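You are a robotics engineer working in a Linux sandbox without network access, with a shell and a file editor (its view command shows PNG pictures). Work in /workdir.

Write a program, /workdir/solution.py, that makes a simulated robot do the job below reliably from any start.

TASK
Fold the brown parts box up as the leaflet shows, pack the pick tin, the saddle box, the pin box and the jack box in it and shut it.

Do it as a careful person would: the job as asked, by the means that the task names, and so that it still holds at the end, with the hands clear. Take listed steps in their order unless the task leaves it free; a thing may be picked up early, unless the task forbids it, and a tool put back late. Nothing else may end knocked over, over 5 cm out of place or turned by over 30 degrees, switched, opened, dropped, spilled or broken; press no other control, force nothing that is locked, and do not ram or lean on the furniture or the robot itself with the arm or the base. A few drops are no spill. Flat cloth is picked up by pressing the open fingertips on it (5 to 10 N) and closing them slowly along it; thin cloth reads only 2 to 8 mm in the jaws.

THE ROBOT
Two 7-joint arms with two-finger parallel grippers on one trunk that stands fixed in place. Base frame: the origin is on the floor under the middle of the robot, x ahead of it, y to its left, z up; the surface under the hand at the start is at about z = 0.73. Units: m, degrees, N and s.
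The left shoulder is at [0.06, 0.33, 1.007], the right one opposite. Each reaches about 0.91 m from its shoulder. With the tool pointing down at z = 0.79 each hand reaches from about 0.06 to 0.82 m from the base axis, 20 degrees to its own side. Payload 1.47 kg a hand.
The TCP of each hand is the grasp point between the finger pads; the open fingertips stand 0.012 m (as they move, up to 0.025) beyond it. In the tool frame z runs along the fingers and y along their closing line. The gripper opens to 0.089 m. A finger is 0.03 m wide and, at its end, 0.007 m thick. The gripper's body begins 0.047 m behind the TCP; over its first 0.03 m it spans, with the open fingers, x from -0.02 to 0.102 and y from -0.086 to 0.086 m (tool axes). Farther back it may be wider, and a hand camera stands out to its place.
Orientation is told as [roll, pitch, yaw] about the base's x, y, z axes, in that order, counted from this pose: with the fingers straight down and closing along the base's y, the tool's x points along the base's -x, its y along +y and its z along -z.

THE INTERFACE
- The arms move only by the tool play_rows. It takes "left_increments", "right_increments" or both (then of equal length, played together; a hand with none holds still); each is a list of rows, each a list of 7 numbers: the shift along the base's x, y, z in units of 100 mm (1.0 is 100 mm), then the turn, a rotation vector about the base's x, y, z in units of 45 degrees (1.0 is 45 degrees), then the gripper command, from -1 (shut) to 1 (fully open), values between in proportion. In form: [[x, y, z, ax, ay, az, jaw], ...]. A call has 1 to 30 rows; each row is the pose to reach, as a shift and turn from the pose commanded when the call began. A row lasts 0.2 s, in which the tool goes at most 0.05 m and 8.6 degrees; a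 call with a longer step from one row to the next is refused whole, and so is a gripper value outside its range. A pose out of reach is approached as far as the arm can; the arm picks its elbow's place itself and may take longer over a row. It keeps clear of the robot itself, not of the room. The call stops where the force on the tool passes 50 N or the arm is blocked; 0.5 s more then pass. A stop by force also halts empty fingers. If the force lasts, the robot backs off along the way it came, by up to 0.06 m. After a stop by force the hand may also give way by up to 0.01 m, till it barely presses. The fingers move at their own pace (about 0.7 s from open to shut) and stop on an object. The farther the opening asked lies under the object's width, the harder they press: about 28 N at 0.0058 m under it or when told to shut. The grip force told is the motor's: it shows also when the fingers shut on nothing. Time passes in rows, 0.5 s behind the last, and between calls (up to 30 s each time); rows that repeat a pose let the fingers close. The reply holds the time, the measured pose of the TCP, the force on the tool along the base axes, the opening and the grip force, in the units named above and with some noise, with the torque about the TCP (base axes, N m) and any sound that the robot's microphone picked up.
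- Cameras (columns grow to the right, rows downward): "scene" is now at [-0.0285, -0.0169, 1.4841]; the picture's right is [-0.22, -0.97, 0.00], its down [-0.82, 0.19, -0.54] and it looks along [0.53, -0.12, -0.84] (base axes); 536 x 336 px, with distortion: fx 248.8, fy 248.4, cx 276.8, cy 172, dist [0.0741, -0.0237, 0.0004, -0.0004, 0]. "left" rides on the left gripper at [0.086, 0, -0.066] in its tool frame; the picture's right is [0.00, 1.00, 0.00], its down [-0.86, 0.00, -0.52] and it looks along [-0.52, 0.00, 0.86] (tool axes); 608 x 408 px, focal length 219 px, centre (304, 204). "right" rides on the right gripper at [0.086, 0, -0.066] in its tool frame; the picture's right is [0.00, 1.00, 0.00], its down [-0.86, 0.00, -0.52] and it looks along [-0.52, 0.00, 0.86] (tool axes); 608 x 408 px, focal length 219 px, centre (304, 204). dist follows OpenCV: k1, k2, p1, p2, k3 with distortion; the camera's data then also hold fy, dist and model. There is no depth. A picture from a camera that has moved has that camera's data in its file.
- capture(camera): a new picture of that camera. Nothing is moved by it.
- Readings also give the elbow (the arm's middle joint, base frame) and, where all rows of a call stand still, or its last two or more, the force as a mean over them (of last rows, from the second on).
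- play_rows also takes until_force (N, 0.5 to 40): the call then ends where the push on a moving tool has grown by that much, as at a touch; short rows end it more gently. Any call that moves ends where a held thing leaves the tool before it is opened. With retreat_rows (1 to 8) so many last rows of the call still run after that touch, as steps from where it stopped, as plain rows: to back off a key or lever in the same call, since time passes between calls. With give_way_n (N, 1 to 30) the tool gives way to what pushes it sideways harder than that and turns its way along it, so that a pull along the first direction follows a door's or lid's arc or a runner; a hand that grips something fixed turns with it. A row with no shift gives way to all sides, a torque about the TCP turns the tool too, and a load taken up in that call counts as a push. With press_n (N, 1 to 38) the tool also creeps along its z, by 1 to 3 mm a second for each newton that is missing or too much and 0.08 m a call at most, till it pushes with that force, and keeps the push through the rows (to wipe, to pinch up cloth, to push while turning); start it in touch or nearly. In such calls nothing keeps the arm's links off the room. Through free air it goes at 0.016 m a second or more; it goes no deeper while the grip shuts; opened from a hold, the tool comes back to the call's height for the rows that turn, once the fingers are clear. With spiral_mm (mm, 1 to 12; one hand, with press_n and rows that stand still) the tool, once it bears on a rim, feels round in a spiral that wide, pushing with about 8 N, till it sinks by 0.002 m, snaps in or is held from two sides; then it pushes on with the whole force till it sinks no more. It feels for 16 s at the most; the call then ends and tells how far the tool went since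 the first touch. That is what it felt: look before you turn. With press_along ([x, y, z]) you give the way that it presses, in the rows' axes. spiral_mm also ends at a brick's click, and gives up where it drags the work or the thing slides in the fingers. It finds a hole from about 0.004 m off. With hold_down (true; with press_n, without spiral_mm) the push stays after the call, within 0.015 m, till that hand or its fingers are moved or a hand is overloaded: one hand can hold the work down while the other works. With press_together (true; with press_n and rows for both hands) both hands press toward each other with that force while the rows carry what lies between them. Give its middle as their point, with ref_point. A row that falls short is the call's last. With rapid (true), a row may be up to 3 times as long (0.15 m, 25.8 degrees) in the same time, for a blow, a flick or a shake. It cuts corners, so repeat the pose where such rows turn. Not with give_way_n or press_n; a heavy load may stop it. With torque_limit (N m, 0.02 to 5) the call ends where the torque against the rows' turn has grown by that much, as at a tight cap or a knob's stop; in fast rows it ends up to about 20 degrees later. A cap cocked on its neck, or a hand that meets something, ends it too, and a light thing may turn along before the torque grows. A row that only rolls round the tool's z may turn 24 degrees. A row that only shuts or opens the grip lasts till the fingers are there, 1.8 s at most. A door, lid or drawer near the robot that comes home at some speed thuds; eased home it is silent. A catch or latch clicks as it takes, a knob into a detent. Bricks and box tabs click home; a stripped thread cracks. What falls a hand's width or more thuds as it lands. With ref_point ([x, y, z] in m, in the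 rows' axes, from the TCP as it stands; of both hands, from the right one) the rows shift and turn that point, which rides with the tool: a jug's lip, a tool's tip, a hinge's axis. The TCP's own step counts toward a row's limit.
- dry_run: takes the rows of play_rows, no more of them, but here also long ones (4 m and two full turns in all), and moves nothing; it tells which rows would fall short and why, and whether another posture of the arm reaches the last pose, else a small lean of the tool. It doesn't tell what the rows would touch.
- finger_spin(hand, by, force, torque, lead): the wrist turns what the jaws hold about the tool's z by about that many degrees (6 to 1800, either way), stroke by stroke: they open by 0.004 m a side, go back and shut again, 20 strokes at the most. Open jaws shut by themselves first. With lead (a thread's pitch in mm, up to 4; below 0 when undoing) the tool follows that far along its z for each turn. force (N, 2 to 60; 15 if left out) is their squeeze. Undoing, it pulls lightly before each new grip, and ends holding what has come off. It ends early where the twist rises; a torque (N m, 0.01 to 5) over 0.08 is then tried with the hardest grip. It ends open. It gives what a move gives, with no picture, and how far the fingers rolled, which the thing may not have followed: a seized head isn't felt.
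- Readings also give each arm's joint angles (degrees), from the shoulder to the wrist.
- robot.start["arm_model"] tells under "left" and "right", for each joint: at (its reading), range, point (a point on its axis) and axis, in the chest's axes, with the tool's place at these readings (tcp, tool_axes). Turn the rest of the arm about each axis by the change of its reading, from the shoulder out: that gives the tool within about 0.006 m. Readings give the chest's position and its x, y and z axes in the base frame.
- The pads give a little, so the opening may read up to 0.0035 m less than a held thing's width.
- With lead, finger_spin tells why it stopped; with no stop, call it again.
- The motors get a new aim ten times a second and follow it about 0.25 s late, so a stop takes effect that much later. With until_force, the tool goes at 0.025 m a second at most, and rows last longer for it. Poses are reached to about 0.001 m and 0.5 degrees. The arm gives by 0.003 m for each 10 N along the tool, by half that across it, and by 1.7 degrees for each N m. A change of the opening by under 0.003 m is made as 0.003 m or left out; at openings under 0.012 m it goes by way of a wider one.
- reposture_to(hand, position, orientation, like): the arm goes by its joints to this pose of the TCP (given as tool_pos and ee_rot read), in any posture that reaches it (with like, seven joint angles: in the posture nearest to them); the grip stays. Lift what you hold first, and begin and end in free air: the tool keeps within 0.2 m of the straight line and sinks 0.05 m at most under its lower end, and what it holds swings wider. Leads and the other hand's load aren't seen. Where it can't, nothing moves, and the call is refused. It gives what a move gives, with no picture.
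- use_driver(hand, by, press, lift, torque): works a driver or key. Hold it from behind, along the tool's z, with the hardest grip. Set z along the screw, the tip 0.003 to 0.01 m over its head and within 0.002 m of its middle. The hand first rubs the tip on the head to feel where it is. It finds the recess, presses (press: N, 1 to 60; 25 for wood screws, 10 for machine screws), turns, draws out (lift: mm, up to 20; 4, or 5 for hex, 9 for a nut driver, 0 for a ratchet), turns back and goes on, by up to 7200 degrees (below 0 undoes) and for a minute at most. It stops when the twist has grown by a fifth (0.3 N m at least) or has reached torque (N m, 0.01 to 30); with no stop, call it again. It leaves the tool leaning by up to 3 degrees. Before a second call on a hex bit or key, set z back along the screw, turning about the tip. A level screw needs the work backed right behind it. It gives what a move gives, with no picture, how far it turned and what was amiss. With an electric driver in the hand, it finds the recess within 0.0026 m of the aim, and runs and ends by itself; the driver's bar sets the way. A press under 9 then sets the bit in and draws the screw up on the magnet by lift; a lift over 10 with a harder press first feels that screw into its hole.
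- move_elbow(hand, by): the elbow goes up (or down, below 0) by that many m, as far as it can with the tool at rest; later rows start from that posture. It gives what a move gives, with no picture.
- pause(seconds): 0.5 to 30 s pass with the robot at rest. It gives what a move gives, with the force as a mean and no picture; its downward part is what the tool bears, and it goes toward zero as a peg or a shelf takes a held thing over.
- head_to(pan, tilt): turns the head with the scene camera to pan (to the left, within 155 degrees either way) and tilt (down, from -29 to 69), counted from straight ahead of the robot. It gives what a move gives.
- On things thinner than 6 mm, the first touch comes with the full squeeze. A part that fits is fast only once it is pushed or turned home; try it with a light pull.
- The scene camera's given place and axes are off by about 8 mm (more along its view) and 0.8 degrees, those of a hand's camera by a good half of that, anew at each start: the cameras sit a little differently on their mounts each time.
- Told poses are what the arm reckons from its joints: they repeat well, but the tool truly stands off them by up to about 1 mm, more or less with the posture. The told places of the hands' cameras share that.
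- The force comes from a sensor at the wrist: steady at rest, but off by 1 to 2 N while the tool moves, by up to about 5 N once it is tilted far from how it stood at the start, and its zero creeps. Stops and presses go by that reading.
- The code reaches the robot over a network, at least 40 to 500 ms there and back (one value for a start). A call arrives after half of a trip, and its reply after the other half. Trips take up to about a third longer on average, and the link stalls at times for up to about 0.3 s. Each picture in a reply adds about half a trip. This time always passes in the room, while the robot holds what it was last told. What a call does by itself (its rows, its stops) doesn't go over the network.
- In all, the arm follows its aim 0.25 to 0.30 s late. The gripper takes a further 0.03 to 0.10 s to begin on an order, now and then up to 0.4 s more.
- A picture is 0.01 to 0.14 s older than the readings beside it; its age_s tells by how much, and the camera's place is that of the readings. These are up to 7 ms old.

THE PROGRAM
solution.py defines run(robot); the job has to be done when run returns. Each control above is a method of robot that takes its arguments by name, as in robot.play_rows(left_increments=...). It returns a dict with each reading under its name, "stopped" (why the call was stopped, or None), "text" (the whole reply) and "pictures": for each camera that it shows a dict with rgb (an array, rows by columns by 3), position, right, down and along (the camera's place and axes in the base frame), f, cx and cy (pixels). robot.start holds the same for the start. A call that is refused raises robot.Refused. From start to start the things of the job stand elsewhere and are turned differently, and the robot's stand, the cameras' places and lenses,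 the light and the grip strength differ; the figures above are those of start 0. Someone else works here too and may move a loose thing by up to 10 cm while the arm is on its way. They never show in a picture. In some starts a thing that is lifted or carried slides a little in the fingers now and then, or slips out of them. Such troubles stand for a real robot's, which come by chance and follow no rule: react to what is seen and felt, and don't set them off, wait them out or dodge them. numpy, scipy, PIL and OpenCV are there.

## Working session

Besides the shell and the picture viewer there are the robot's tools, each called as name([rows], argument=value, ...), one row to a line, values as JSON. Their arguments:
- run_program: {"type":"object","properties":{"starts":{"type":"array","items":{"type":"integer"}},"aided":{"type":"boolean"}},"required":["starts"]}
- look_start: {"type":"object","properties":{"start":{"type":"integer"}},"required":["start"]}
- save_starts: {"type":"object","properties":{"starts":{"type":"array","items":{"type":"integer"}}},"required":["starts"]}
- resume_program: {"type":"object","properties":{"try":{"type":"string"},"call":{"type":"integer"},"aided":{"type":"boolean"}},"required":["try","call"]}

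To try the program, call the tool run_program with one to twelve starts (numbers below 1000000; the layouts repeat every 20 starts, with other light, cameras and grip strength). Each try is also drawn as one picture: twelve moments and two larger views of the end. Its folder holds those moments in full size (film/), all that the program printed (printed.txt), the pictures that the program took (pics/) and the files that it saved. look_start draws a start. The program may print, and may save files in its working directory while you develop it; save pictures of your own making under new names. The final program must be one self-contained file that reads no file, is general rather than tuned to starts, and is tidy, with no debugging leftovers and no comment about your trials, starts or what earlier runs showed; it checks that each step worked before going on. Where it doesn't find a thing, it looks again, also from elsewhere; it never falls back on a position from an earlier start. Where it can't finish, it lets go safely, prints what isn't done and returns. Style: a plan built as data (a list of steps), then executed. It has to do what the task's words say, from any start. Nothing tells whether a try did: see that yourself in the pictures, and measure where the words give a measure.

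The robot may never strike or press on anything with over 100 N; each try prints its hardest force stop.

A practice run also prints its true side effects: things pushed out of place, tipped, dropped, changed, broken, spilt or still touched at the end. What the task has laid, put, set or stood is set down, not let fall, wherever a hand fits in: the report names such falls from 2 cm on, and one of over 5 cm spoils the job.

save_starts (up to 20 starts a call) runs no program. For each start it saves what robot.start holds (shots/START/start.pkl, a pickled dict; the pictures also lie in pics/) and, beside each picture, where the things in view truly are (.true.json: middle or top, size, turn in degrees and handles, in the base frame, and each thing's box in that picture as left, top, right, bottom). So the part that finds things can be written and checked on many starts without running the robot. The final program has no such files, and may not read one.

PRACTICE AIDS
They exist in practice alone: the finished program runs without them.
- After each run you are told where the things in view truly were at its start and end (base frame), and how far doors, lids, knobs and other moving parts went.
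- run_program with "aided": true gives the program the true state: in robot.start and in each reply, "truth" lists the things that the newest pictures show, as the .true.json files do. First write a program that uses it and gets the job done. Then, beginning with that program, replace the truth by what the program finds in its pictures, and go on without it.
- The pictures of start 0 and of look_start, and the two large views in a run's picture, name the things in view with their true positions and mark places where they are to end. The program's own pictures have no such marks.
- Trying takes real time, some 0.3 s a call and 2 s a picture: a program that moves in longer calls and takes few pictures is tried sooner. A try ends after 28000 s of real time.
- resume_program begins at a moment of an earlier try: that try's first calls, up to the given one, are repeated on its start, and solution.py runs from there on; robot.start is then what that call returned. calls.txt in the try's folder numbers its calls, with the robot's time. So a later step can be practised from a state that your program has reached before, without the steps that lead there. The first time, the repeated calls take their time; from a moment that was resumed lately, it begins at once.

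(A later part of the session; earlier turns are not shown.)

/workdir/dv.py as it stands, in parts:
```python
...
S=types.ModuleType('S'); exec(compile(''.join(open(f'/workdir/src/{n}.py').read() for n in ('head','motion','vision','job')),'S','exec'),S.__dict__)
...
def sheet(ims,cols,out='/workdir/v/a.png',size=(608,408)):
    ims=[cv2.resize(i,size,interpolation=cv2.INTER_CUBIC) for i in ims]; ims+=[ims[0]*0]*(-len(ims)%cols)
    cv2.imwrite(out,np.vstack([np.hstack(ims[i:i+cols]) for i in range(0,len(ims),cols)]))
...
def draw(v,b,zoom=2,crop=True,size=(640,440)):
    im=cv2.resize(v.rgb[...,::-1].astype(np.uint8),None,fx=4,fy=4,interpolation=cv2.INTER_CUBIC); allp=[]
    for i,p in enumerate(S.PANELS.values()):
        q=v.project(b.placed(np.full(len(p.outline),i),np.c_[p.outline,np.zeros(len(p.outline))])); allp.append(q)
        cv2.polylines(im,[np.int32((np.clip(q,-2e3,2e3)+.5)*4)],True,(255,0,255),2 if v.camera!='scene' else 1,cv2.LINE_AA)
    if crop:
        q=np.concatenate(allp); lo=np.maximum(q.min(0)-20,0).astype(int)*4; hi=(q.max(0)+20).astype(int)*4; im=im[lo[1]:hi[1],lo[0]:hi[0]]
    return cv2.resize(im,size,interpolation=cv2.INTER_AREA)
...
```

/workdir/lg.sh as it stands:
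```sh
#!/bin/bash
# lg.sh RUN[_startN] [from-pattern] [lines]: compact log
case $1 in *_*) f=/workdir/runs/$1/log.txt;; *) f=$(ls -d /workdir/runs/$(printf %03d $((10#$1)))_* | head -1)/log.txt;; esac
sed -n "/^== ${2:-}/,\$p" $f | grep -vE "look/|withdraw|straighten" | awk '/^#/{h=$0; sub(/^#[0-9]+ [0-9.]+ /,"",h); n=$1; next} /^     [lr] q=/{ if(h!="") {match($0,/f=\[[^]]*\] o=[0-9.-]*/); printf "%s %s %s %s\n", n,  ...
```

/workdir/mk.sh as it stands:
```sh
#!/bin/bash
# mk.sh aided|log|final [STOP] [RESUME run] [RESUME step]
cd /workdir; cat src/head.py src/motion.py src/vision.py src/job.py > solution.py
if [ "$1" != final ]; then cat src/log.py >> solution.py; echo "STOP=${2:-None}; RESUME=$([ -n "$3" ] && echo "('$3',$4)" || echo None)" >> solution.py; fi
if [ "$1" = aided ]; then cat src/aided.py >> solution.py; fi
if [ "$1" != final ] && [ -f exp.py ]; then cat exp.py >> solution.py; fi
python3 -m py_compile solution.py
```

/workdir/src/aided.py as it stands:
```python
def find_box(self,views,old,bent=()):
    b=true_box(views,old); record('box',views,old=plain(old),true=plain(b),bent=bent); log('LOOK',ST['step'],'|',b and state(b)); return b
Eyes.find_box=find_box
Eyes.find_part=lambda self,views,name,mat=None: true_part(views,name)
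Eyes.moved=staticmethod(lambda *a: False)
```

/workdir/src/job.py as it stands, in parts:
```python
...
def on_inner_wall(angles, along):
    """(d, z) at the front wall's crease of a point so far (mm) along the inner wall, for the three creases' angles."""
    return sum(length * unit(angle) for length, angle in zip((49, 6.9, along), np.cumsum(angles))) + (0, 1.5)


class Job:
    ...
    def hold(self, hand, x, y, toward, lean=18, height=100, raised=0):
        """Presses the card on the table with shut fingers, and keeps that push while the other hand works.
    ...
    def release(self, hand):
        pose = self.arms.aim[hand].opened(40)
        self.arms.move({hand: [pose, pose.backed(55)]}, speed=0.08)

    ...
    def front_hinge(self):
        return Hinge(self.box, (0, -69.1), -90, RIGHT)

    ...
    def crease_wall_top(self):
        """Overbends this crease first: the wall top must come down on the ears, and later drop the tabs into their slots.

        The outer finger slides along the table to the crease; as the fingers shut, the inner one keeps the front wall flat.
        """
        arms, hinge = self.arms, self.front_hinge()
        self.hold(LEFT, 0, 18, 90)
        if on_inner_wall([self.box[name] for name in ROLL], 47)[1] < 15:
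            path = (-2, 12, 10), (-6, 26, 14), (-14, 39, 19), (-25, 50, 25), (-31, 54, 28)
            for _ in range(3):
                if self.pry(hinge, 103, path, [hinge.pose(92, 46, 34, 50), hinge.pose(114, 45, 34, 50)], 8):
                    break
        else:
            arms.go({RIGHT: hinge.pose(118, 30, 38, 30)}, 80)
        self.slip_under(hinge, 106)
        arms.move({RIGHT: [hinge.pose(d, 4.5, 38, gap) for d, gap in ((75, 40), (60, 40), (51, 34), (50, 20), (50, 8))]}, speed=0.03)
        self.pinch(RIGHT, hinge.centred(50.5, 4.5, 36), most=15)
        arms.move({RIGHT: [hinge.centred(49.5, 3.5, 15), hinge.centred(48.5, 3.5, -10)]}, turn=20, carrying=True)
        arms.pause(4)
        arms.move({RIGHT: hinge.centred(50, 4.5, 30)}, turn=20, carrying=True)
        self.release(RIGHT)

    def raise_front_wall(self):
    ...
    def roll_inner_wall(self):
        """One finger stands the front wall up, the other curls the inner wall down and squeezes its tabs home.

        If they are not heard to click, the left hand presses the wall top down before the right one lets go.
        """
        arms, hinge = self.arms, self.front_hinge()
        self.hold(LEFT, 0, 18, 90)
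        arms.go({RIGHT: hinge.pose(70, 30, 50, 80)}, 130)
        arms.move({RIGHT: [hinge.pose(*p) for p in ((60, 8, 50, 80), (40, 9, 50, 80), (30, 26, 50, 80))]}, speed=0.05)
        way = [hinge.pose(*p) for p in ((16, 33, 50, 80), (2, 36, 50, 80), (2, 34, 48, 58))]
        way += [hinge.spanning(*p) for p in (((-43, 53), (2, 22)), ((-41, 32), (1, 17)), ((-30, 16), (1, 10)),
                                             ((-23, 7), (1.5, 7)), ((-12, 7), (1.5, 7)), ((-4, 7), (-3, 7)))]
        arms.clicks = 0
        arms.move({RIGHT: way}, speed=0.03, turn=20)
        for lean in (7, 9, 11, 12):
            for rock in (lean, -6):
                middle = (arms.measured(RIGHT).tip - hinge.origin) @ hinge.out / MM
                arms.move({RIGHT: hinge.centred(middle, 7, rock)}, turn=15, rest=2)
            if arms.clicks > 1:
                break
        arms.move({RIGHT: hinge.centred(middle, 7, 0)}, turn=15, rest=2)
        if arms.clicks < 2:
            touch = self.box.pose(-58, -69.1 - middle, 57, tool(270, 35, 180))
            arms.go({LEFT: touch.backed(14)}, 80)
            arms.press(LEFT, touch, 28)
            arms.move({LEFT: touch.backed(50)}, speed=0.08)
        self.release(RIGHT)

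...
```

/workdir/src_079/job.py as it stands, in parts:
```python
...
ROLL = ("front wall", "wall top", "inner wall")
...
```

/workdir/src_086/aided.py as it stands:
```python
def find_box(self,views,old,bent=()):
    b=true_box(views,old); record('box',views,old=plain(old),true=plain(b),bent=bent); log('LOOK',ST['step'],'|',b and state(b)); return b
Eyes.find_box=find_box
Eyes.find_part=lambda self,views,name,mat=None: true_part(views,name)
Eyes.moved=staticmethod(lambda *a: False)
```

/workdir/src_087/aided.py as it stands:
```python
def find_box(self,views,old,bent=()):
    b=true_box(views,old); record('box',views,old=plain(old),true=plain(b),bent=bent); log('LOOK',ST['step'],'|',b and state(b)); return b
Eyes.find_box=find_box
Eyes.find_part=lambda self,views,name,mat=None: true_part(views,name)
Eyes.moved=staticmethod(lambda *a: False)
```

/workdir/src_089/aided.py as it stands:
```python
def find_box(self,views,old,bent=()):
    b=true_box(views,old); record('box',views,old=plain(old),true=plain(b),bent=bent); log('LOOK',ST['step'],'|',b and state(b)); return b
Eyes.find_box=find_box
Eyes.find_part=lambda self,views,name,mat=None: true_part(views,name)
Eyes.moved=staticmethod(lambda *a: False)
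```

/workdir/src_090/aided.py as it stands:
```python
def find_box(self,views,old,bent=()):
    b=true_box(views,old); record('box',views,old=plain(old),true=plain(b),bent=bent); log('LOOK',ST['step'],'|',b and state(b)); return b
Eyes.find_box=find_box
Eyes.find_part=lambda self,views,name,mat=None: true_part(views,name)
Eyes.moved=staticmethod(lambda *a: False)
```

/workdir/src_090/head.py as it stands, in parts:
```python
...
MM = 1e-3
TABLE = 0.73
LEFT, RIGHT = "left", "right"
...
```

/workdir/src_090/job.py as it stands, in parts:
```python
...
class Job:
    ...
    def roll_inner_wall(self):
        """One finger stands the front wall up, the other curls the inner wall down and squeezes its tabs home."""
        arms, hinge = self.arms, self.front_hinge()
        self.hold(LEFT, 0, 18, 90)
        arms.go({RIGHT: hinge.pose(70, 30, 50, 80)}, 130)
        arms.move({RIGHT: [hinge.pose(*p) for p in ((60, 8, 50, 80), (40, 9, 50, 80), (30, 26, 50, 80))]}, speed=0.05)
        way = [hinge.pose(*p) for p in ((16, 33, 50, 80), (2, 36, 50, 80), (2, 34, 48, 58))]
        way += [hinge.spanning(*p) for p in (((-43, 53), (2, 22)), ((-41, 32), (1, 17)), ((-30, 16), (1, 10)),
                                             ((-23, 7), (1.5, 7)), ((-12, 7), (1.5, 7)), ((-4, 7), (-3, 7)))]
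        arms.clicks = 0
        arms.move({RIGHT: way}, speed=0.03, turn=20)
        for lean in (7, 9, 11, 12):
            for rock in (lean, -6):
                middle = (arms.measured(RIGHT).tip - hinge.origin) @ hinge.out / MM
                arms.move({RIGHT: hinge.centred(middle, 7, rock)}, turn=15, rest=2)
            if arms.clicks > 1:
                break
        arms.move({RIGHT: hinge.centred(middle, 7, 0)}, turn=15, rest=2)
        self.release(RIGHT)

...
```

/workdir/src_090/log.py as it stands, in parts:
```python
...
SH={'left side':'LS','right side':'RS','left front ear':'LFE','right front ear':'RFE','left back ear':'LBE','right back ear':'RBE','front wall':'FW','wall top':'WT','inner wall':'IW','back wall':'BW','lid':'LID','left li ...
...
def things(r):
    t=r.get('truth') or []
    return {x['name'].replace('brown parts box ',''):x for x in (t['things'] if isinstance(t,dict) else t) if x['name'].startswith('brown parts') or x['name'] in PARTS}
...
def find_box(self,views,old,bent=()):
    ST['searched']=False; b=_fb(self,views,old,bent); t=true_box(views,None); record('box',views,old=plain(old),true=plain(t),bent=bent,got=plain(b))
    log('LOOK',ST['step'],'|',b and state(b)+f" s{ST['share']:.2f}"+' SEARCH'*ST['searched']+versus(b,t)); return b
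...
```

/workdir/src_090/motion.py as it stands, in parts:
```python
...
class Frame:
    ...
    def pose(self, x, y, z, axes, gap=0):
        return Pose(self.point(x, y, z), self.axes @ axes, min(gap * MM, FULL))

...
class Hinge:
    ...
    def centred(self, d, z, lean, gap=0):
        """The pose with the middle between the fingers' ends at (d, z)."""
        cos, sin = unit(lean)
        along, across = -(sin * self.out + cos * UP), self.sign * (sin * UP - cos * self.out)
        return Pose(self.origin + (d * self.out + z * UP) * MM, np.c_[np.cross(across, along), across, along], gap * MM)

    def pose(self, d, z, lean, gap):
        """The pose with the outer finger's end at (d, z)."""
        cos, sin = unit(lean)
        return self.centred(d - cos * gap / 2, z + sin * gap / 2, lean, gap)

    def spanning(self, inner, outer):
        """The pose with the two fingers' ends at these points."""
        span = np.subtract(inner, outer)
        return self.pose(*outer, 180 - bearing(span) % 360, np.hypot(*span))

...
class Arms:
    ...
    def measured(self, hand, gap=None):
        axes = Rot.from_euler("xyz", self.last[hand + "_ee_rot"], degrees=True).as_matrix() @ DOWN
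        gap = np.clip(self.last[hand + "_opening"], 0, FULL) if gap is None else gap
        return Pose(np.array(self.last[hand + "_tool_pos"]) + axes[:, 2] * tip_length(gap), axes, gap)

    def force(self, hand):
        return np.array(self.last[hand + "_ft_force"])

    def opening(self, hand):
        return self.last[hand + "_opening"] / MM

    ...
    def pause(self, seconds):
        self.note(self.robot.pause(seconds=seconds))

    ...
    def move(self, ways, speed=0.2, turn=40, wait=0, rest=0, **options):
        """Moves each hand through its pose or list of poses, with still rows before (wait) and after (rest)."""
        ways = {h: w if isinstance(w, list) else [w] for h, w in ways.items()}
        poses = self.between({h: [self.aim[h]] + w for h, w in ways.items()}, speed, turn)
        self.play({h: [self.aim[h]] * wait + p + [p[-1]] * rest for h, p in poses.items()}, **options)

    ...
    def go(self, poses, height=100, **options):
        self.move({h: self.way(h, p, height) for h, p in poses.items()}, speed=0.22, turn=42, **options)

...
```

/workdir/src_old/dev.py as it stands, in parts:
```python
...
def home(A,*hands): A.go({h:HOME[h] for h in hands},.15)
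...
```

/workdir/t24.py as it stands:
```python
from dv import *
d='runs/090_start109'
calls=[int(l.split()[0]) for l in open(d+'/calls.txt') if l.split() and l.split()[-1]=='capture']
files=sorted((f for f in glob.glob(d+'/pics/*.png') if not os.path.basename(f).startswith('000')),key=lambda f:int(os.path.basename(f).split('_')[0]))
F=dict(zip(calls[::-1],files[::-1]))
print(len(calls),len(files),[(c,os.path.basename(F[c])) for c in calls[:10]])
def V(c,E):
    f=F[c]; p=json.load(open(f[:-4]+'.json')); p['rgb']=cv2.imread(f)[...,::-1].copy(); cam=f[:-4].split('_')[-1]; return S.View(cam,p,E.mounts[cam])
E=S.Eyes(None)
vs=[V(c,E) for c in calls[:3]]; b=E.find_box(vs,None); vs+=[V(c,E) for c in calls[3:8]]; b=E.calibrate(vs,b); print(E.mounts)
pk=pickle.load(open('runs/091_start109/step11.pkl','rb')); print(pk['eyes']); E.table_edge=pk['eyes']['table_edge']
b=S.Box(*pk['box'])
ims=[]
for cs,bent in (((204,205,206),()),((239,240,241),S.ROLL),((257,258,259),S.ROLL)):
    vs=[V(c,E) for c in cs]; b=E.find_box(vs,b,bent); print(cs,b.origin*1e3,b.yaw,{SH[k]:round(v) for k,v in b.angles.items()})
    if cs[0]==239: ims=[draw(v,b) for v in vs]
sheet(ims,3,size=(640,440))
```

```bash
cd /workdir && sed -n 260,420p runs/090_start109/calls.txt | awk '{printf "%s:%s:%s ", $1,$2,substr($4,1,4)}' ; cat runs/090_start109/printed.txt; cat >> t24.py <<'E'
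rest=[c for c in calls if c>259]; print(rest)
ims=[]
for i in range(len(rest)-2):
    cs=rest[i:i+3]
    if cs[2]-cs[0]==2 and F[cs[0]].endswith('scene.png'):
        vs=[V(c,E) for c in cs]; b=E.find_box(vs,b,S.ROLL) or b; print(cs,b.origin*1e3,round(b.yaw,1),{SH[k]:round(v) for k,v in b.angles.items()})
        if len(ims)<6: ims+=[draw(v,b) for v in vs]
sheet(ims,3,size=(640,440))
E
python3 t24.py | tail -7
```

```text
260:519.8:play 261:519.9:capt 262:521.9:play 263:523.0:play 264:524.0:play 265:525.2:play 266:527.3:play 267:529.6:play 268:535.3:play 269:537.2:play 270:539.3:play 271:541.5:play 272:543.5:play 273:545.9:play 274:548.2:play 275:550.5:play 276:552.8:play 277:554.3:play 278:556.8:play 279:558.2:play 280:562.1:play 281:563.3:repo 282:565.0:repo 283:565.1:capt 284:565.4:capt 285:565.7:capt 286:572.7:play 287:572.9:capt 288:574.8:play 289:575.9:play 290:577.0:play 291:578.0:play 292:580.1:play 293:583.2:play 294:588.9:play 295:590.6:play 296:592.7:play 297:594.8:play 298:596.9:play 299:599.7:play 300:602.0:play 301:604.3:play 302:606.5:play 303:608.0:play 304:610.6:play 305:612.0:play 306:617.2:play 307:618.4:repo 308:620.2:repo 309:620.4:capt 310:620.6:capt 311:620.8:capt 312:627.0:play 313:627.2:capt 314:629.1:play 315:630.2:play 316:631.3:play 317:632.4:play 318:634.5:play 319:636.8:play 320:642.7:play 321:644.4:play 322:646.4:play 323:648.5:play 324:650.6:play 325:652.9:play 326:655.2:play 327:657.5:play 328:659.8:play 329:661.2:play 330:664.2:play 331:665.4:play 332:669.4:play 333:670.7:repo 334:672.2:repo 335:672.4:capt 336:672.6:capt 337:672.8:capt 338:678.8:play 339:678.9:capt 340:680.9:play 341:682.0:play 342:683.1:play 343:685.1:play 344:687.4:play 345:693.2:play 346:694.9:play 347:697.0:play 348:699.0:play 349:701.1:play 350:704.0:play 351:706.2:play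 352:708.5:play 353:710.8:play 354:712.3:play 355:715.6:play 356:716.9:play 357:721.4:play 358:723.1:repo 359:723.2:capt 360:723.5:capt 361:723.7:capt 362:729.8:play 363:729.9:capt 364:731.9:play 365:733.0:play 366:734.0:play 367:735.1:play 368:737.2:play 369:739.5:play 370:745.3:play 371:747.0:play 372:749.1:play 373:751.2:play 374:753.3:play 375:756.2:play 376:758.5:play 377:760.8:play 378:763.1:play 379:764.6:play 380:766.7:play 381:768.0:play 382:772.0:play 383:773.1:repo 384:774.9:repo 385:775.1:capt 386:775.3:capt 387:775.6:capt 388:779.8:play Not done: roll the inner wall into its slots; press the tabs home; fold the back wall up; bring the flap to the left hand; fold the lid's flap; turn the wings to the hands; fold the left lid wing; fold the right lid wing; set the tray down; bring the tray to the parts; make sure of the tabs; pack the pick tin; pack the saddle box; pack the pin box; pack the jack box; shut the lid
(257, 258, 259) [442.   20.9 730. ] -0.23056806828094523 {'TR': 0, 'LS': 85, 'RS': 79, 'LBE': 82, 'RBE': 83, 'LFE': 72, 'RFE': 76, 'FW': 27, 'WT': 52, 'IW': 0, 'BW': 1, 'LID': -1, 'LW': 0, 'RW': 0, 'FL': 1}
[261, 283, 284, 285, 287, 309, 310, 311, 313, 335, 336, 337, 339, 359, 360, 361, 363, 385, 386, 387]
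[283, 284, 285] [441.1  23.4 730. ] -0.2 {'TR': 0, 'LS': 87, 'RS': 88, 'LBE': 82, 'RBE': 83, 'LFE': 72, 'RFE': 76, 'FW': 51, 'WT': 91, 'IW': 1, 'BW': 0, 'LID': 0, 'LW': 0, 'RW': 0, 'FL': 1}
[309, 310, 311] [439.6  26.6 730. ] -0.3 {'TR': 0, 'LS': 89, 'RS': 86, 'LBE': 83, 'RBE': 83, 'LFE': 72, 'RFE': 76, 'FW': 50, 'WT': 91, 'IW': 2, 'BW': 0, 'LID': 0, 'LW': 0, 'RW': 0, 'FL': 1}
[335, 336, 337] [438.2  28.8 730. ] -0.5 {'TR': 0, 'LS': 91, 'RS': 86, 'LBE': 83, 'RBE': 83, 'LFE': 72, 'RFE': 76, 'FW': 50, 'WT': 90, 'IW': 3, 'BW': 0, 'LID': 0, 'LW': 1, 'RW': 0, 'FL': 1}
[359, 360, 361] [437.5  31.5 730. ] -0.7 {'TR': 0, 'LS': 92, 'RS': 85, 'LBE': 83, 'RBE': 84, 'LFE': 72, 'RFE': 76, 'FW': 50, 'WT': 89, 'IW': 4, 'BW': 0, 'LID': 0, 'LW': 1, 'RW': 0, 'FL': 1}
[385, 386, 387] [435.8  33.2 730. ] -0.8 {'TR': 0, 'LS': 92, 'RS': 86, 'LBE': 83, 'RBE': 84, 'LFE': 72, 'RFE': 76, 'FW': 50, 'WT': 88, 'IW': 5, 'BW': 0, 'LID': 0, 'LW': 1, 'RW': 0, 'FL': 1}
```

```bash
cd /workdir && cat t21.py; python3 t21.py 087 089 091 092 | cut -c1-230; ./lg.sh 091_start109 "roll the" 60
```

```text
import glob,pickle,re,os,numpy as np
for n in ('086','087','089','091','092'):
  for d in sorted(glob.glob(f'runs/{n}_*')):
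    L=open(d+'/log.txt').read()
    m=re.search(r'== roll the inner.*?(?=\n== |\Z)',L,re.S)
    pre=L[:m.start()]; 
    def last(k,t): 
        x=re.findall(rf'  T [^\n]*?\b{k}=(-?\d+)',t); return x[-1] if x else '0'
    s=m.group(0); calls=re.split(r'\n(?=#)',s); seq=[]; t=pre
    for c in calls:
        t+='\n'+c
        if re.match(r'#\d+ [\d.]+ roll_inner_wall  ',c):
            o=re.search(r'r q=.* o=([\d.]+)',c).group(1); seq.append(f"{last('WT',t)}/{last('IW',t)}/{float(o):.0f}"+('*' if 'HEARD' in c else ''))
    print(os.path.basename(d).ljust(13),'pre',last('FW',pre),last('WT',pre),last('IW',pre),'S',last('LS',pre),last('RS',pre),'|',' '.join(seq[1:11]),'|',last('FW',t),last('WT',t),last('IW',t))
086_start22   pre 29 51 0 S 80 79 | 67/113/9 67/113/9 64/113/12 72/108/11 68/110/14 72/110/11 65/110/15 73/110/11 65/110/16 73/110/12 | 90 70 110
086_start24   pre 30 53 -2 S 80 79 | 70/110/9 70/108/12 76/105/12 73/105/14 75/105/12 72/105/15 75/105/12 72/105/16 75/105/11 75/105/9 | 90 75 105
086_start26   pre 29 53 -2 S 80 78 | 69/111/9 66/111/13 73/107/11 69/107/14 74/107/11 68/107/16 74/107/11 70/109/16 74/107/11 74/107/9 | 90 74 107
086_start28   pre 29 53 -0 S 80 79 | 70/110/10 69/108/12 79/101/12* 79/101/10 | 90 79 101
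086_start29   pre 29 52 -1 S 80 78 | 70/110/10 69/108/12 80/101/12* 80/101/10 | 90 80 101
086_start30   pre 31 54 -1 S 80 79 | 97/62/23 85/80/20 79/86/22 70/105/14 80/101/12* 80/101/10 | 91 80 99
086_start34   pre 30 52 -0 S 80 78 | 70/110/9 70/110/13 79/101/12* 79/101/9 | 90 79 101
086_start35   pre 30 51 -2 S 80 79 | 69/111/9 66/111/12 74/106/11 67/109/14 75/105/11 65/108/15 75/105/11 65/107/16 75/105/11 71/109/9 | 90 71 109
086_start36   pre 30 51 -2 S 80 80 | 71/109/10 71/109/12 80/101/12* 80/101/10 | 90 80 101
086_start37   pre 30 53 -3 S 80 80 | 95/65/23 79/88/18 74/94/20 70/108/14 81/100/12* 81/100/9 | 91 81 100
086_start38   pre 31 53 -1 S 81 79 | 96/63/24 96/63/24 88/72/26 74/97/16 70/103/18 70/108/15 81/100/12* 81/100/10 | 91 81 100
086_start45   pre 30 52 -1 S 80 79 | 71/109/10 71/109/12 80/101/12* 80/101/10 | 90 80 101
087_start39   pre 28 52 -0 S 80 79 | 70/110/9 68/110/12 79/101/12* 79/101/9 | 90 79 101
087_start42   pre 29 51 0 S 79 78 | 65/115/9 63/115/12 73/107/11 66/109/14 74/106/11 64/109/15 74/106/11 63/109/16 74/106/11 70/110/9 | 90 70 110
087_start44   pre 29 53 -2 S 81 80 | 70/110/9 70/110/13 79/101/12* 79/101/9 | 90 79 101
087_start48   pre 28 52 1 S 81 79 | 70/110/10 68/110/12 78/103/12 71/107/14 78/102/12 71/108/15 79/101/11* 79/101/9 | 90 79 101
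087_start49   pre 30 53 -2 S 80 78 | 70/110/9 68/110/12 79/102/11 71/108/14 79/101/11* 79/101/9 | 90 79 101
087_start50   pre 30 52 -1 S 80 79 | 70/110/9 68/110/12 77/103/12 73/106/14 78/102/11 71/108/15 77/103/11 70/109/16 77/104/11 73/107/9 | 90 73 107
087_start54   pre 29 52 -1 S 79 79 | 71/109/9 69/109/13 80/101/11* 80/101/9 | 90 80 101
087_start58   pre 29 55 -2 S 80 80 | 96/64/23 82/84/19 77/89/21 70/105/14 79/101/12 79/101/15 81/99/12* 81/99/9 | 91 81 99
089_start60   pre 29 51 0 S 80 79 | 67/113/9 65/113/12 73/107/11 67/109/14 73/109/11 64/109/16 75/106/11 64/108/16 75/105/11 71/109/9 | 90 71 109
089_start61   pre 29 51 -0 S 80 80 | 70/110/9 68/110/12 77/103/11 70/108/14 78/102/11 70/109/15 77/103/11 68/103/16 76/103/11 73/108/9 | 90 73 108
089_start62   pre 29 55 -1 S 80 79 | 71/109/9 71/109/13 80/101/12* 80/101/9 | 90 80 101
089_start63   pre 30 55 -1 S 81 79 | 94/66/23 76/93/16 71/101/17 71/109/14 81/100/12* 81/100/10 | 91 81 100
089_start65   pre 30 53 -2 S 80 80 | 70/110/9 68/110/12 79/102/11 72/107/14 80/101/11* 80/101/9 | 90 80 101
089_start66   pre 30 53 -2 S 80 80 | 71/110/9 68/110/12 80/101/11* 80/101/9 | 90 80 101
091_start104  pre 29 52 -1 S 79 78 | 68/112/10 65/112/12 76/104/11 66/109/14 79/101/11 67/107/15 79/101/11* 79/101/9 | 90 79 101
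091_start109  pre 29 51 0 S 79 78 | 70/110/9 68/110/12 72/110/11 69/110/14 72/110/12 68/106/15 72/108/12 67/106/16 72/108/12 72/108/9 | 90 72 108
092_start109  pre 26 41 9 S 0 78 | 60/120/9 58/120/12 61/120/11 57/120/14 61/120/11 56/117/15 61/119/11 55/117/16 60/119/12 60/119/9 | 52 36 72
== roll the inner wall into its slots (after call 260)
#261 roll_inner_wall/hold/approach/go    l f=[1.0, 0.0, 0.0] o=0.0
#263 roll_inner_wall/hold/press    l f=[-3.3, 1.3, 14.3] o=0.0
#264 roll_inner_wall/hold/press    l f=[-5.1, 3.8, 24.9] o=0.0
#265 roll_inner_wall/hold/press    l f=[-0.4, -0.2, 22.1] o=0.0
#266 roll_inner_wall/hold/press    l f=[-0.3, 0.4, 25.3] o=0.0
#267 roll_inner_wall/go    r f=[0.5, -0.1, 0.2] o=80.2
#268 roll_inner_wall    r f=[0.9, -0.7, -1.6] o=80.6
     T FW=43 [446, 22, 731, 0.0, 0]
#269 roll_inner_wall    r f=[-0.2, -2.9, 3.5] o=9.1
     T LS=90 RS=90 LFE=90 RFE=90 FW=90 WT=70 IW=110 [446, 22, 731, 0.0, 0]
#270 roll_inner_wall    r f=[0.9, 2.5, 4.2] o=12.5
     T WT=68 [446, 22, 731, 0.0, 0]
#271 roll_inner_wall    r f=[-0.3, -7.4, 2.4] o=11.0
     T WT=72 [446, 22, 732, 0.0, 0]
#272 roll_inner_wall    r f=[4.4, 4.8, 0.1] o=14.1
     T WT=69 [446, 22, 731, 0.0, 0]
#273 roll_inner_wall    r f=[-0.4, -8.4, 2.6] o=11.8
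     T WT=72 [446, 22, 732, 0.0, 1]
#274 roll_inner_wall    r f=[4.8, 7.5, -0.2] o=15.2
     T WT=68 IW=106 [446, 22, 731, 0.0, 0]
#275 roll_inner_wall    r f=[-0.2, -10.1, 3.0] o=11.8
     T WT=72 IW=108 [446, 22, 732, 0.0, 0]
#276 roll_inner_wall    r f=[4.9, 6.9, 0.1] o=16.0
     T WT=67 IW=106 [446, 22, 731, 0.0, 0]
#277 roll_inner_wall    r f=[-0.5, -11.3, 2.8] o=11.8
     T WT=72 IW=108 [447, 23, 732, 0.0, 0]
#278 roll_inner_wall    r f=[2.0, -6.2, 1.4] o=9.1
#279 roll_inner_wall/release    r f=[-0.6, -7.8, 0.4] o=38.8
LOOK roll the inner wall into its slots | (443,24,-0) RS=89 LFE=78 RFE=81 FW=91 WT=61 IW=100 s0.93 | err -0.6,-1.6,0.3 LS=90-5
== press the tabs home (after call 285)
#286 press_tabs_home/approach/go    r f=[0.4, 0.2, 0.0] o=0.0
#288 press_tabs_home/press    r f=[-5.0, -2.8, 17.1] o=0.0
     HEARD ['heard: click, click'] play_rows
     T WT=82 IW=97 [444, 26, 731, 0.0, 0]
#289 press_tabs_home/press    r f=[-4.2, -2.4, 22.6] o=0.0
     T WT=86 IW=94 [444, 26, 731, 0.0, 0]
#290 press_tabs_home/press    r f=[-0.3, 0.1, 23.6] o=0.0
#291 press_tabs_home/press    r f=[-1.5, -0.7, 27.2] o=0.0
LOOK press the tabs home | (438,20,-1) LFE=81 RFE=84 WT=58 s0.96 | err -0.6,-1.7,0.2 WT=88-29
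== fold the back wall up (after call 297)
#298 fold_back_wall/grab/approach/go    l f=[0.8, -0.4, -0.3] o=36.5
#300 fold_back_wall/grab    l f=[0.3, -0.5, -0.2] o=36.5
#301 fold_back_wall/grab/pinch    l f=[0.0, 0.2, 3.6] o=9.1
#302 fold_back_wall    l f=[0.9, -0.3, 1.1] o=9.1
     T BW=11 LID=5 [438, 13, 754, -1.0, 15]
#303 fold_back_wall    l f=[1.7, 0.6, 2.6] o=9.5
     T BW=26 LID=6 [439, 6, 774, -1.0, 32]
#304 fold_back_wall    l f=[2.2, 0.3, 0.4] o=9.1
     T LBE=86 RBE=86 BW=43 [438, -2, 791, 0.0, 50]
#305 fold_back_wall    l f=[3.5, 0.4, -0.1] o=9.5
     T RBE=88 BW=61 [438, -3, 802, 0.0, 69]
#306 fold_back_wall    l f=[4.0, 1.3, -0.6] o=9.1
     T BW=77 LID=5 [438, 0, 804, -1.0, 82]
#307 fold_back_wall    l f=[5.0, 1.1, 0.9] o=9.1
     T BW=89 LID=0 [438, 8, 801, -1.0, 89]
#308 fold_back_wall    l f=[4.9, -1.8, 7.3] o=9.5
#309 fold_back_wall/pause ['seconds']   l f=[4.7, -1.4, 7.2] o=9.5
#310 fold_back_wall    l f=[2.7, 0.8, -0.2] o=9.1
     T LBE=87 RBE=86 BW=50 [438, -27, 784, -1.0, 50]
```

View /workdir/v/a.png

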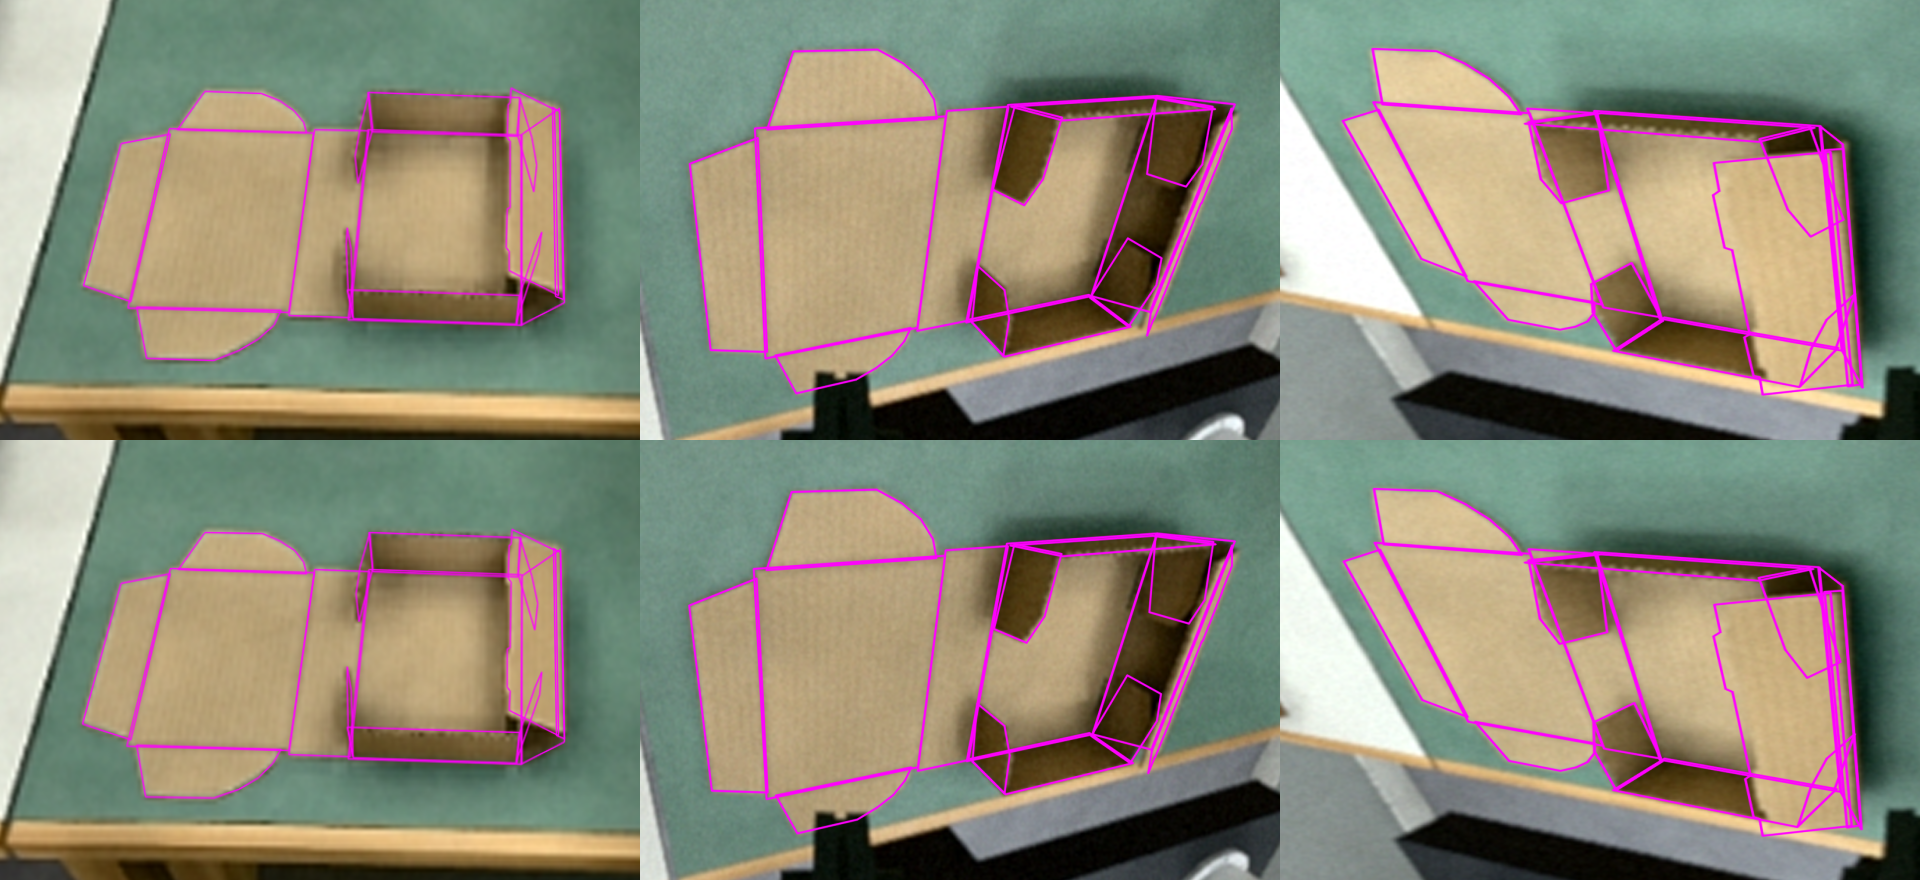

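```bash
cd /workdir && python3 - <<'E'
s=open('src/job.py').read()
a=s.index('        if arms.clicks < 2:\n'); b=s.index('        self.release(RIGHT)\n',a)
s=s[:a]+s[b:]
s=s.replace('''squeezes its tabs home.

        If they are not heard to click, the left hand presses the wall top down before the right one lets go.
        """''','''squeezes its tabs home."""''')
open('src/job.py','w').write(s)
E
cat > exp.py <<'E'
def show(job,tag):
    T=things(ST['reply']); a=job.arms
    print(tag,[round(T[k]['now']) if k in T else None for k in ROLL],'f',a.force(RIGHT),'o',round(a.opening(RIGHT),1),'z',round((a.measured(RIGHT).tip[2]-TABLE)/MM,1),'clicks',a.clicks)
def roll(self):
    arms, hinge = self.arms, self.front_hinge()
    self.hold(LEFT, 0, 18, 90)
    arms.go({RIGHT: hinge.pose(70, 30, 50, 80)}, 130)
    arms.move({RIGHT: [hinge.pose(*p) for p in ((60, 8, 50, 80), (40, 9, 50, 80), (30, 26, 50, 80))]}, speed=0.05)
    way = [hinge.pose(*p) for p in ((16, 33, 50, 80), (2, 36, 50, 80), (2, 34, 48, 58))]
    way += [hinge.spanning(*p) for p in (((-43, 53), (2, 22)), ((-41, 32), (1, 17)), ((-30, 16), (1, 10)),
                                         ((-23, 7), (1.5, 7)), ((-12, 7), (1.5, 7)), ((-4, 7), (-3, 7)))]
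    arms.clicks = 0
    arms.move({RIGHT: way}, speed=0.03, turn=20); show(self,'squeezed')
    middle = (arms.measured(RIGHT).tip - hinge.origin) @ hinge.out / MM
    for lean in (-3,-6,-10):
        arms.move({RIGHT: hinge.centred(middle, 7, 0, 12)}, turn=15, rest=1); show(self,'loose')
        arms.move({RIGHT: hinge.centred(middle, 24, 0, 12)}, speed=0.03); show(self,'up')
        arms.move({RIGHT: hinge.centred(middle+17*np.tan(np.radians(0)), 24, lean, 0)}, turn=15, rest=2); show(self,f'shut {lean}')
        for z in (16,8,0):
            arms.move({RIGHT: hinge.centred(middle, z, lean, 0)}, speed=0.02, rest=1); show(self,f'down {z}')
        if arms.clicks>1: break
    self.release(RIGHT); show(self,'released')
    raise SystemExit
Job.roll_inner_wall=roll
_r2=run
def run(robot):
    try: _r2(robot)
    except SystemExit: pass
E
./mk.sh log 15 091_start109 13
```

```text
(no output)
```

resume_program(try="090_start109", call=259, aided=true)

```text
start 109: the program ran to its end; ended at 782 s after 134 calls; force stops 0; side effects: none; picture: runs/099_start109/film.png
truly, at the start (base frame, m): brown parts box middle [0.461, 0.208, 0.732], turned 53.0 degrees; pick tin middle [0.43, -0.11, 0.738], turned -93.0 degrees; brown parts box inside top [0.46, 0.209, 0.733], turned 53.0 degrees; saddle box middle [0.522, -0.253, 0.738], turned -178.0 degrees; pin box middle [0.74, 0.011, 0.738], turned 177.0 degrees; jack box middle [0.548, -0.08, 0.739], turned -140.0 degrees; brown parts box front wall middle [0.536, 0.151, 0.732], turned to -0.0 degrees (shut 90.0, open 0.0); brown parts box wall top middle [0.558, 0.134, 0.732], turned to 0.0 degrees (shut 90.0, open 0.0); brown parts box inner wall middle [0.58, 0.118, 0.732], turned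 to 0.0 degrees (shut 90.0, open 0.0); brown parts box right front ear middle [0.604, 0.239, 0.732], turned to -0.0 degrees (shut 90.0, open 0.0); brown parts box right side middle [0.528, 0.296, 0.732], turned to -0.0 degrees (shut 90.0, open 0.0); brown parts box left front ear middle [0.47, 0.062, 0.732], turned to -0.0 degrees (shut 90.0, open 0.0); brown parts box left side middle [0.394, 0.119, 0.732], turned to -0.0 degrees (shut 90.0, open 0.0); brown parts box back wall middle [0.386, 0.264, 0.732], turned to -0.1 degrees (shut 90.0, open 0.0); brown parts box right back ear middle [0.453, 0.352, 0.732], turned to -0.0 degrees (shut 90.0, open 0.0); brown parts box left back ear middle [0.32, 0.175, 0.732], turned to -0.0 degrees (shut 90.0, open 0.0)
truly, at the end (base frame, m): brown parts box middle [0.437, 0.034, 0.731], turned -2.0 degrees; pick tin middle [0.375, -0.35, 0.738], turned -90.0 degrees; brown parts box inside top [0.437, 0.035, 0.733], turned -2.0 degrees; saddle box middle [0.475, -0.349, 0.738], turned 180.0 degrees; pin box middle [0.374, -0.449, 0.738], turned -90.0 degrees; jack box middle [0.465, -0.438, 0.739], turned -90.0 degrees; brown parts box wall top middle [0.434, -0.066, 0.773], turned to 41.3 degrees (shut 90.0, open 0.0); brown parts box inner wall middle [0.435, -0.043, 0.783], turned to 70.7 degrees (shut 90.0, open 0.0); brown parts box lid flap middle [0.444, 0.3, 0.731], turned to -0.0 degrees (shut 90.0, open 0.0); brown parts box right front ear middle [0.494, -0.036, 0.758], turned to 84.8 degrees (shut 90.0, open 0.0); brown parts box right lid wing middle [0.542, 0.216, 0.732], turned to 0.1 degrees (shut 90.0, open 0.0); brown parts box front wall middle [0.434, -0.051, 0.751], turned to 51.0 degrees (shut 90.0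, open 0.0); brown parts box lid middle [0.442, 0.216, 0.732], turned to -0.0 degrees (shut 90.0, open 0.0); brown parts box left front ear middle [0.376, -0.033, 0.758], turned to 84.7 degrees (shut 90.0, open 0.0); brown parts box right side middle [0.524, 0.031, 0.756], turned to 86.9 degrees (shut 90.0, open 0.0); brown parts box right back ear middle [0.499, 0.101, 0.757], turned to 83.0 degrees (shut 90.0, open 0.0)
truly, parts that move: brown parts box front wall turns from 90 (shut) to 0 (open) degrees: -0 at the start, -0 to 90.5 on the way, 51 at the end; brown parts box wall top turns from 90 (shut) to 0 (open) degrees: 0 at the start, 0 to 65.3 on the way, 41.3 at the end; brown parts box inner wall turns from 90 (shut) to 0 (open) degrees: 0 at the start, 0 to 118.3 on the way, 70.7 at the end; brown parts box right front ear turns from 90 (shut) to 0 (open) degrees: -0 at the start, -0 to 90 on the way, 84.8 at the end; brown parts box right side turns from 90 (shut) to 0 (open) degrees: -0 at the start, -0 to 89.8 on the way, 86.9 at the end; brown parts box left front ear turns from 90 (shut) to 0 (open) degrees: -0 at the start, -0 to 90 on the way, 84.7 at the end; brown parts box left side turns from 90 (shut) to 0 (open) degrees: -0 at the start, -0 to 89.8 on the way, 86.8 at the end; brown parts box back wall turns from 90 (shut) to 0 (open) degrees: -0.1 at the start, -0.1 to 0.7 on the way, 0 at the end
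FAILED roll the inner wall into its slots
sim 782 calls 394
```

```bash
cd /workdir && sed -i 's/^Job.roll_inner_wall=roll$/PLAN[13]=PLAN[13]._replace(act=roll)/' exp.py && ./mk.sh log 15 091_start109 13
```

```text
(no output)
```

resume_program(try="090_start109", call=259, aided=true)

```text
start 109: the program ran to its end; ended at 569 s after 33 calls; force stops 0; side effects: parts box is still touched; parts box inner is still touched; picture: runs/100_start109/film.png
truly, at the start (base frame, m): brown parts box middle [0.461, 0.208, 0.732], turned 53.0 degrees; pick tin middle [0.43, -0.11, 0.738], turned -93.0 degrees; brown parts box inside top [0.46, 0.209, 0.733], turned 53.0 degrees; saddle box middle [0.522, -0.253, 0.738], turned -178.0 degrees; pin box middle [0.74, 0.011, 0.738], turned 177.0 degrees; jack box middle [0.548, -0.08, 0.739], turned -140.0 degrees; brown parts box front wall middle [0.536, 0.151, 0.732], turned to -0.0 degrees (shut 90.0, open 0.0); brown parts box wall top middle [0.558, 0.134, 0.732], turned to 0.0 degrees (shut 90.0, open 0.0); brown parts box inner wall middle [0.58, 0.118, 0.732], turned to 0.0 degrees (shut 90.0, open 0.0); brown parts box right front ear middle [0.604, 0.239, 0.732], turned to -0.0 degrees (shut 90.0, open 0.0); brown parts box right side middle [0.528, 0.296, 0.732], turned to -0.0 degrees (shut 90.0, open 0.0); brown parts box left front ear middle [0.47, 0.062, 0.732], turned to -0.0 degrees (shut 90.0, open 0.0); brown parts box left side middle [0.394, 0.119, 0.732], turned to -0.0 degrees (shut 90.0, open 0.0); brown parts box back wall middle [0.386, 0.264, 0.732], turned to -0.1 degrees (shut 90.0, open 0.0); brown parts box right back ear middle [0.453, 0.352, 0.732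], turned to -0.0 degrees (shut 90.0, open 0.0); brown parts box left back ear middle [0.32, 0.175, 0.732], turned to -0.0 degrees (shut 90.0, open 0.0)
truly, at the end (base frame, m): brown parts box middle [0.445, 0.022, 0.731], turned -1.0 degrees; pick tin middle [0.375, -0.35, 0.738], turned -90.0 degrees; brown parts box inside top [0.445, 0.023, 0.733], turned -1.0 degrees; saddle box middle [0.475, -0.349, 0.738], turned 180.0 degrees; pin box middle [0.374, -0.449, 0.738], turned -90.0 degrees; jack box middle [0.465, -0.438, 0.739], turned -90.0 degrees; brown parts box wall top middle [0.444, -0.052, 0.783], turned to 43.8 degrees (shut 90.0, open 0.0); brown parts box inner wall middle [0.444, -0.03, 0.772], turned to 87.7 degrees (shut 90.0, open 0.0); brown parts box front wall middle [0.444, -0.051, 0.756], turned to 81.7 degrees (shut 90.0, open 0.0); brown parts box left front ear middle [0.387, -0.044, 0.756], turned to 89.1 degrees (shut 90.0, open 0.0); brown parts box right back ear middle [0.505, 0.09, 0.756], turned to 83.1 degrees (shut 90.0, open 0.0); brown parts box back wall middle [0.446, 0.115, 0.732], turned to 0.2 degrees (shut 90.0, open 0.0); brown parts box left back ear middle [0.386, 0.091, 0.756], turned to 83.5 degrees (shut 90.0, open 0.0); brown parts box right front ear middle [0.501, -0.045, 0.756], turned to 89.1 degrees (shut 90.0, open 0.0); brown parts box right side middle [0.531, 0.021, 0.756], turned to 89.7 degrees (shut 90.0, open 0.0); brown parts box left side middle [0.358, 0.023, 0.756], turned to 89.6 degrees (shut 90.0, open 0.0)
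truly, parts that move: brown parts box front wall turns from 90 (shut) to 0 (open) degrees: -0 at the start, -0 to 90.5 on the way, 81.7 at the end; brown parts box wall top turns from 90 (shut) to 0 (open) degrees: 0 at the start, 0 to 62 on the way, 43.8 at the end; brown parts box inner wall turns from 90 (shut) to 0 (open) degrees: 0 at the start, 0 to 120 on the way, 87.7 at the end; brown parts box right front ear turns from 90 (shut) to 0 (open) degrees: -0 at the start, -0 to 90 on the way, 89.1 at the end; brown parts box right side turns from 90 (shut) to 0 (open) degrees: -0 at the start, -0 to 90 on the way, 89.7 at the end; brown parts box left front ear turns from 90 (shut) to 0 (open) degrees: -0 at the start, -0 to 90 on the way, 89.1 at the end; brown parts box left side turns from 90 (shut) to 0 (open) degrees: -0 at the start, -0 to 90 on the way, 89.6 at the end; brown parts box back wall turns from 90 (shut) to 0 (open) degrees: -0.1 at the start, -0.1 to 0.4 on the way, 0.2 at the end
squeezed [90, 62, 118] f [-1.7 -1.5  2.1] o 9.1 z 7.1 clicks 0
loose [90, 62, 117] f [ 0.5  0.6 -0.7] o 9.9 z 7.3 clicks 0
up [90, 58, 116] f [ 0.4  3.2 -2.1] o 12.2 z 24.1 clicks 0
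shut -3 [90, 60, 120] f [-2.7 -1.5  2. ] o 9.5 z 24.1 clicks 0
down 16 [90, 60, 120] f [-6.5 -5.  16.2] o 9.5 z 24.0 clicks 0
down 8 [90, 60, 119] f [-7.1 -7.2 22.1] o 9.5 z 18.7 clicks 0
down 0 [90, 61, 118] f [-4.8 -6.7 22.7] o 9.5 z 11.8 clicks 0
loose [90, 60, 117] f [ 1.2  2.6 -0.9] o 12.2 z 8.0 clicks 0
up [90, 56, 116] f [-0.2  4.  -1.4] o 12.5 z 24.3 clicks 0
shut -6 [90, 60, 120] f [-2.5 -1.5  0.9] o 10.6 z 24.3 clicks 0
down 16 [90, 60, 120] f [-9.3 -6.7 18.1] o 10.6 z 24.2 clicks 0
down 8 [90, 60, 119] f [-10.9 -10.3  30.1] o 10.6 z 21.5 clicks 0
down 0 [90, 61, 119] f [ -7.3 -10.6  29.7] o 12.2 z 14.2 clicks 0
loose [90, 58, 118] f [ 0.1  2.3 -1.1] o 12.9 z 7.7 clicks 0
up [90, 55, 118] f [-0.4  4.  -1.3] o 13.3 z 23.5 clicks 0
shut -10 [90, 60, 120] f [-1.3 -3.6  0. ] o 12.5 z 24.4 clicks 0
down 16 [90, 60, 120] f [-10.3 -16.3  23.9] o 12.5 z 24.2 clicks 0
down 8 [90, 60, 119] f [-12.5 -12.7  33. ] o 12.9 z 22.4 clicks 0
down 0 [90, 61, 119] f [ -4.  -11.6  27.3] o 14.8 z 12.5 clicks 0
released [82, 44, 88] f [  0.9  -9.5 -13.4] o 38.8 z 44.4 clicks 0
```

```bash
cd /workdir && rm exp.py && python3 - <<'E'
s=open('src/job.py').read()
s=s.replace('''        arms.move({RIGHT: [hinge.centred(49.5, 3.5, 15), hinge.centred(48.5, 3.5, -10)]}, turn=20, carrying=True)
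        arms.pause(4)
''','''        arms.move({RIGHT: [hinge.centred(49.5, 3.5, 15), hinge.centred(48, 3.5, -16)]}, turn=20, carrying=True)
        arms.pause(6)
''')
s=s.replace('''        self.hold(LEFT, 0, 18, 90)
        if on_inner_wall(''','''        self.hold(LEFT, 0, 18, 90, lean=22)
        if on_inner_wall(''')
s=s.replace("for lean in (7, 9, 11, 12):","for lean in (7, 9, 11, 12, 12, 12):")
open('src/job.py','w').write(s)
E
./mk.sh log 15 091_start109 11; grep "^== crease the wall top" runs/091_start109/log.txt runs/089_start63/log.txt runs/089_start60/log.txt runs/087_start58/log.txt runs/087_start42/log.txt
```

```text
runs/091_start109/log.txt:== crease the wall top (after call 206)
runs/089_start63/log.txt:== crease the wall top (after call 198)
runs/089_start60/log.txt:== crease the wall top (after call 203)
runs/087_start58/log.txt:== crease the wall top (after call 198)
runs/087_start42/log.txt:== crease the wall top (after call 218)
```

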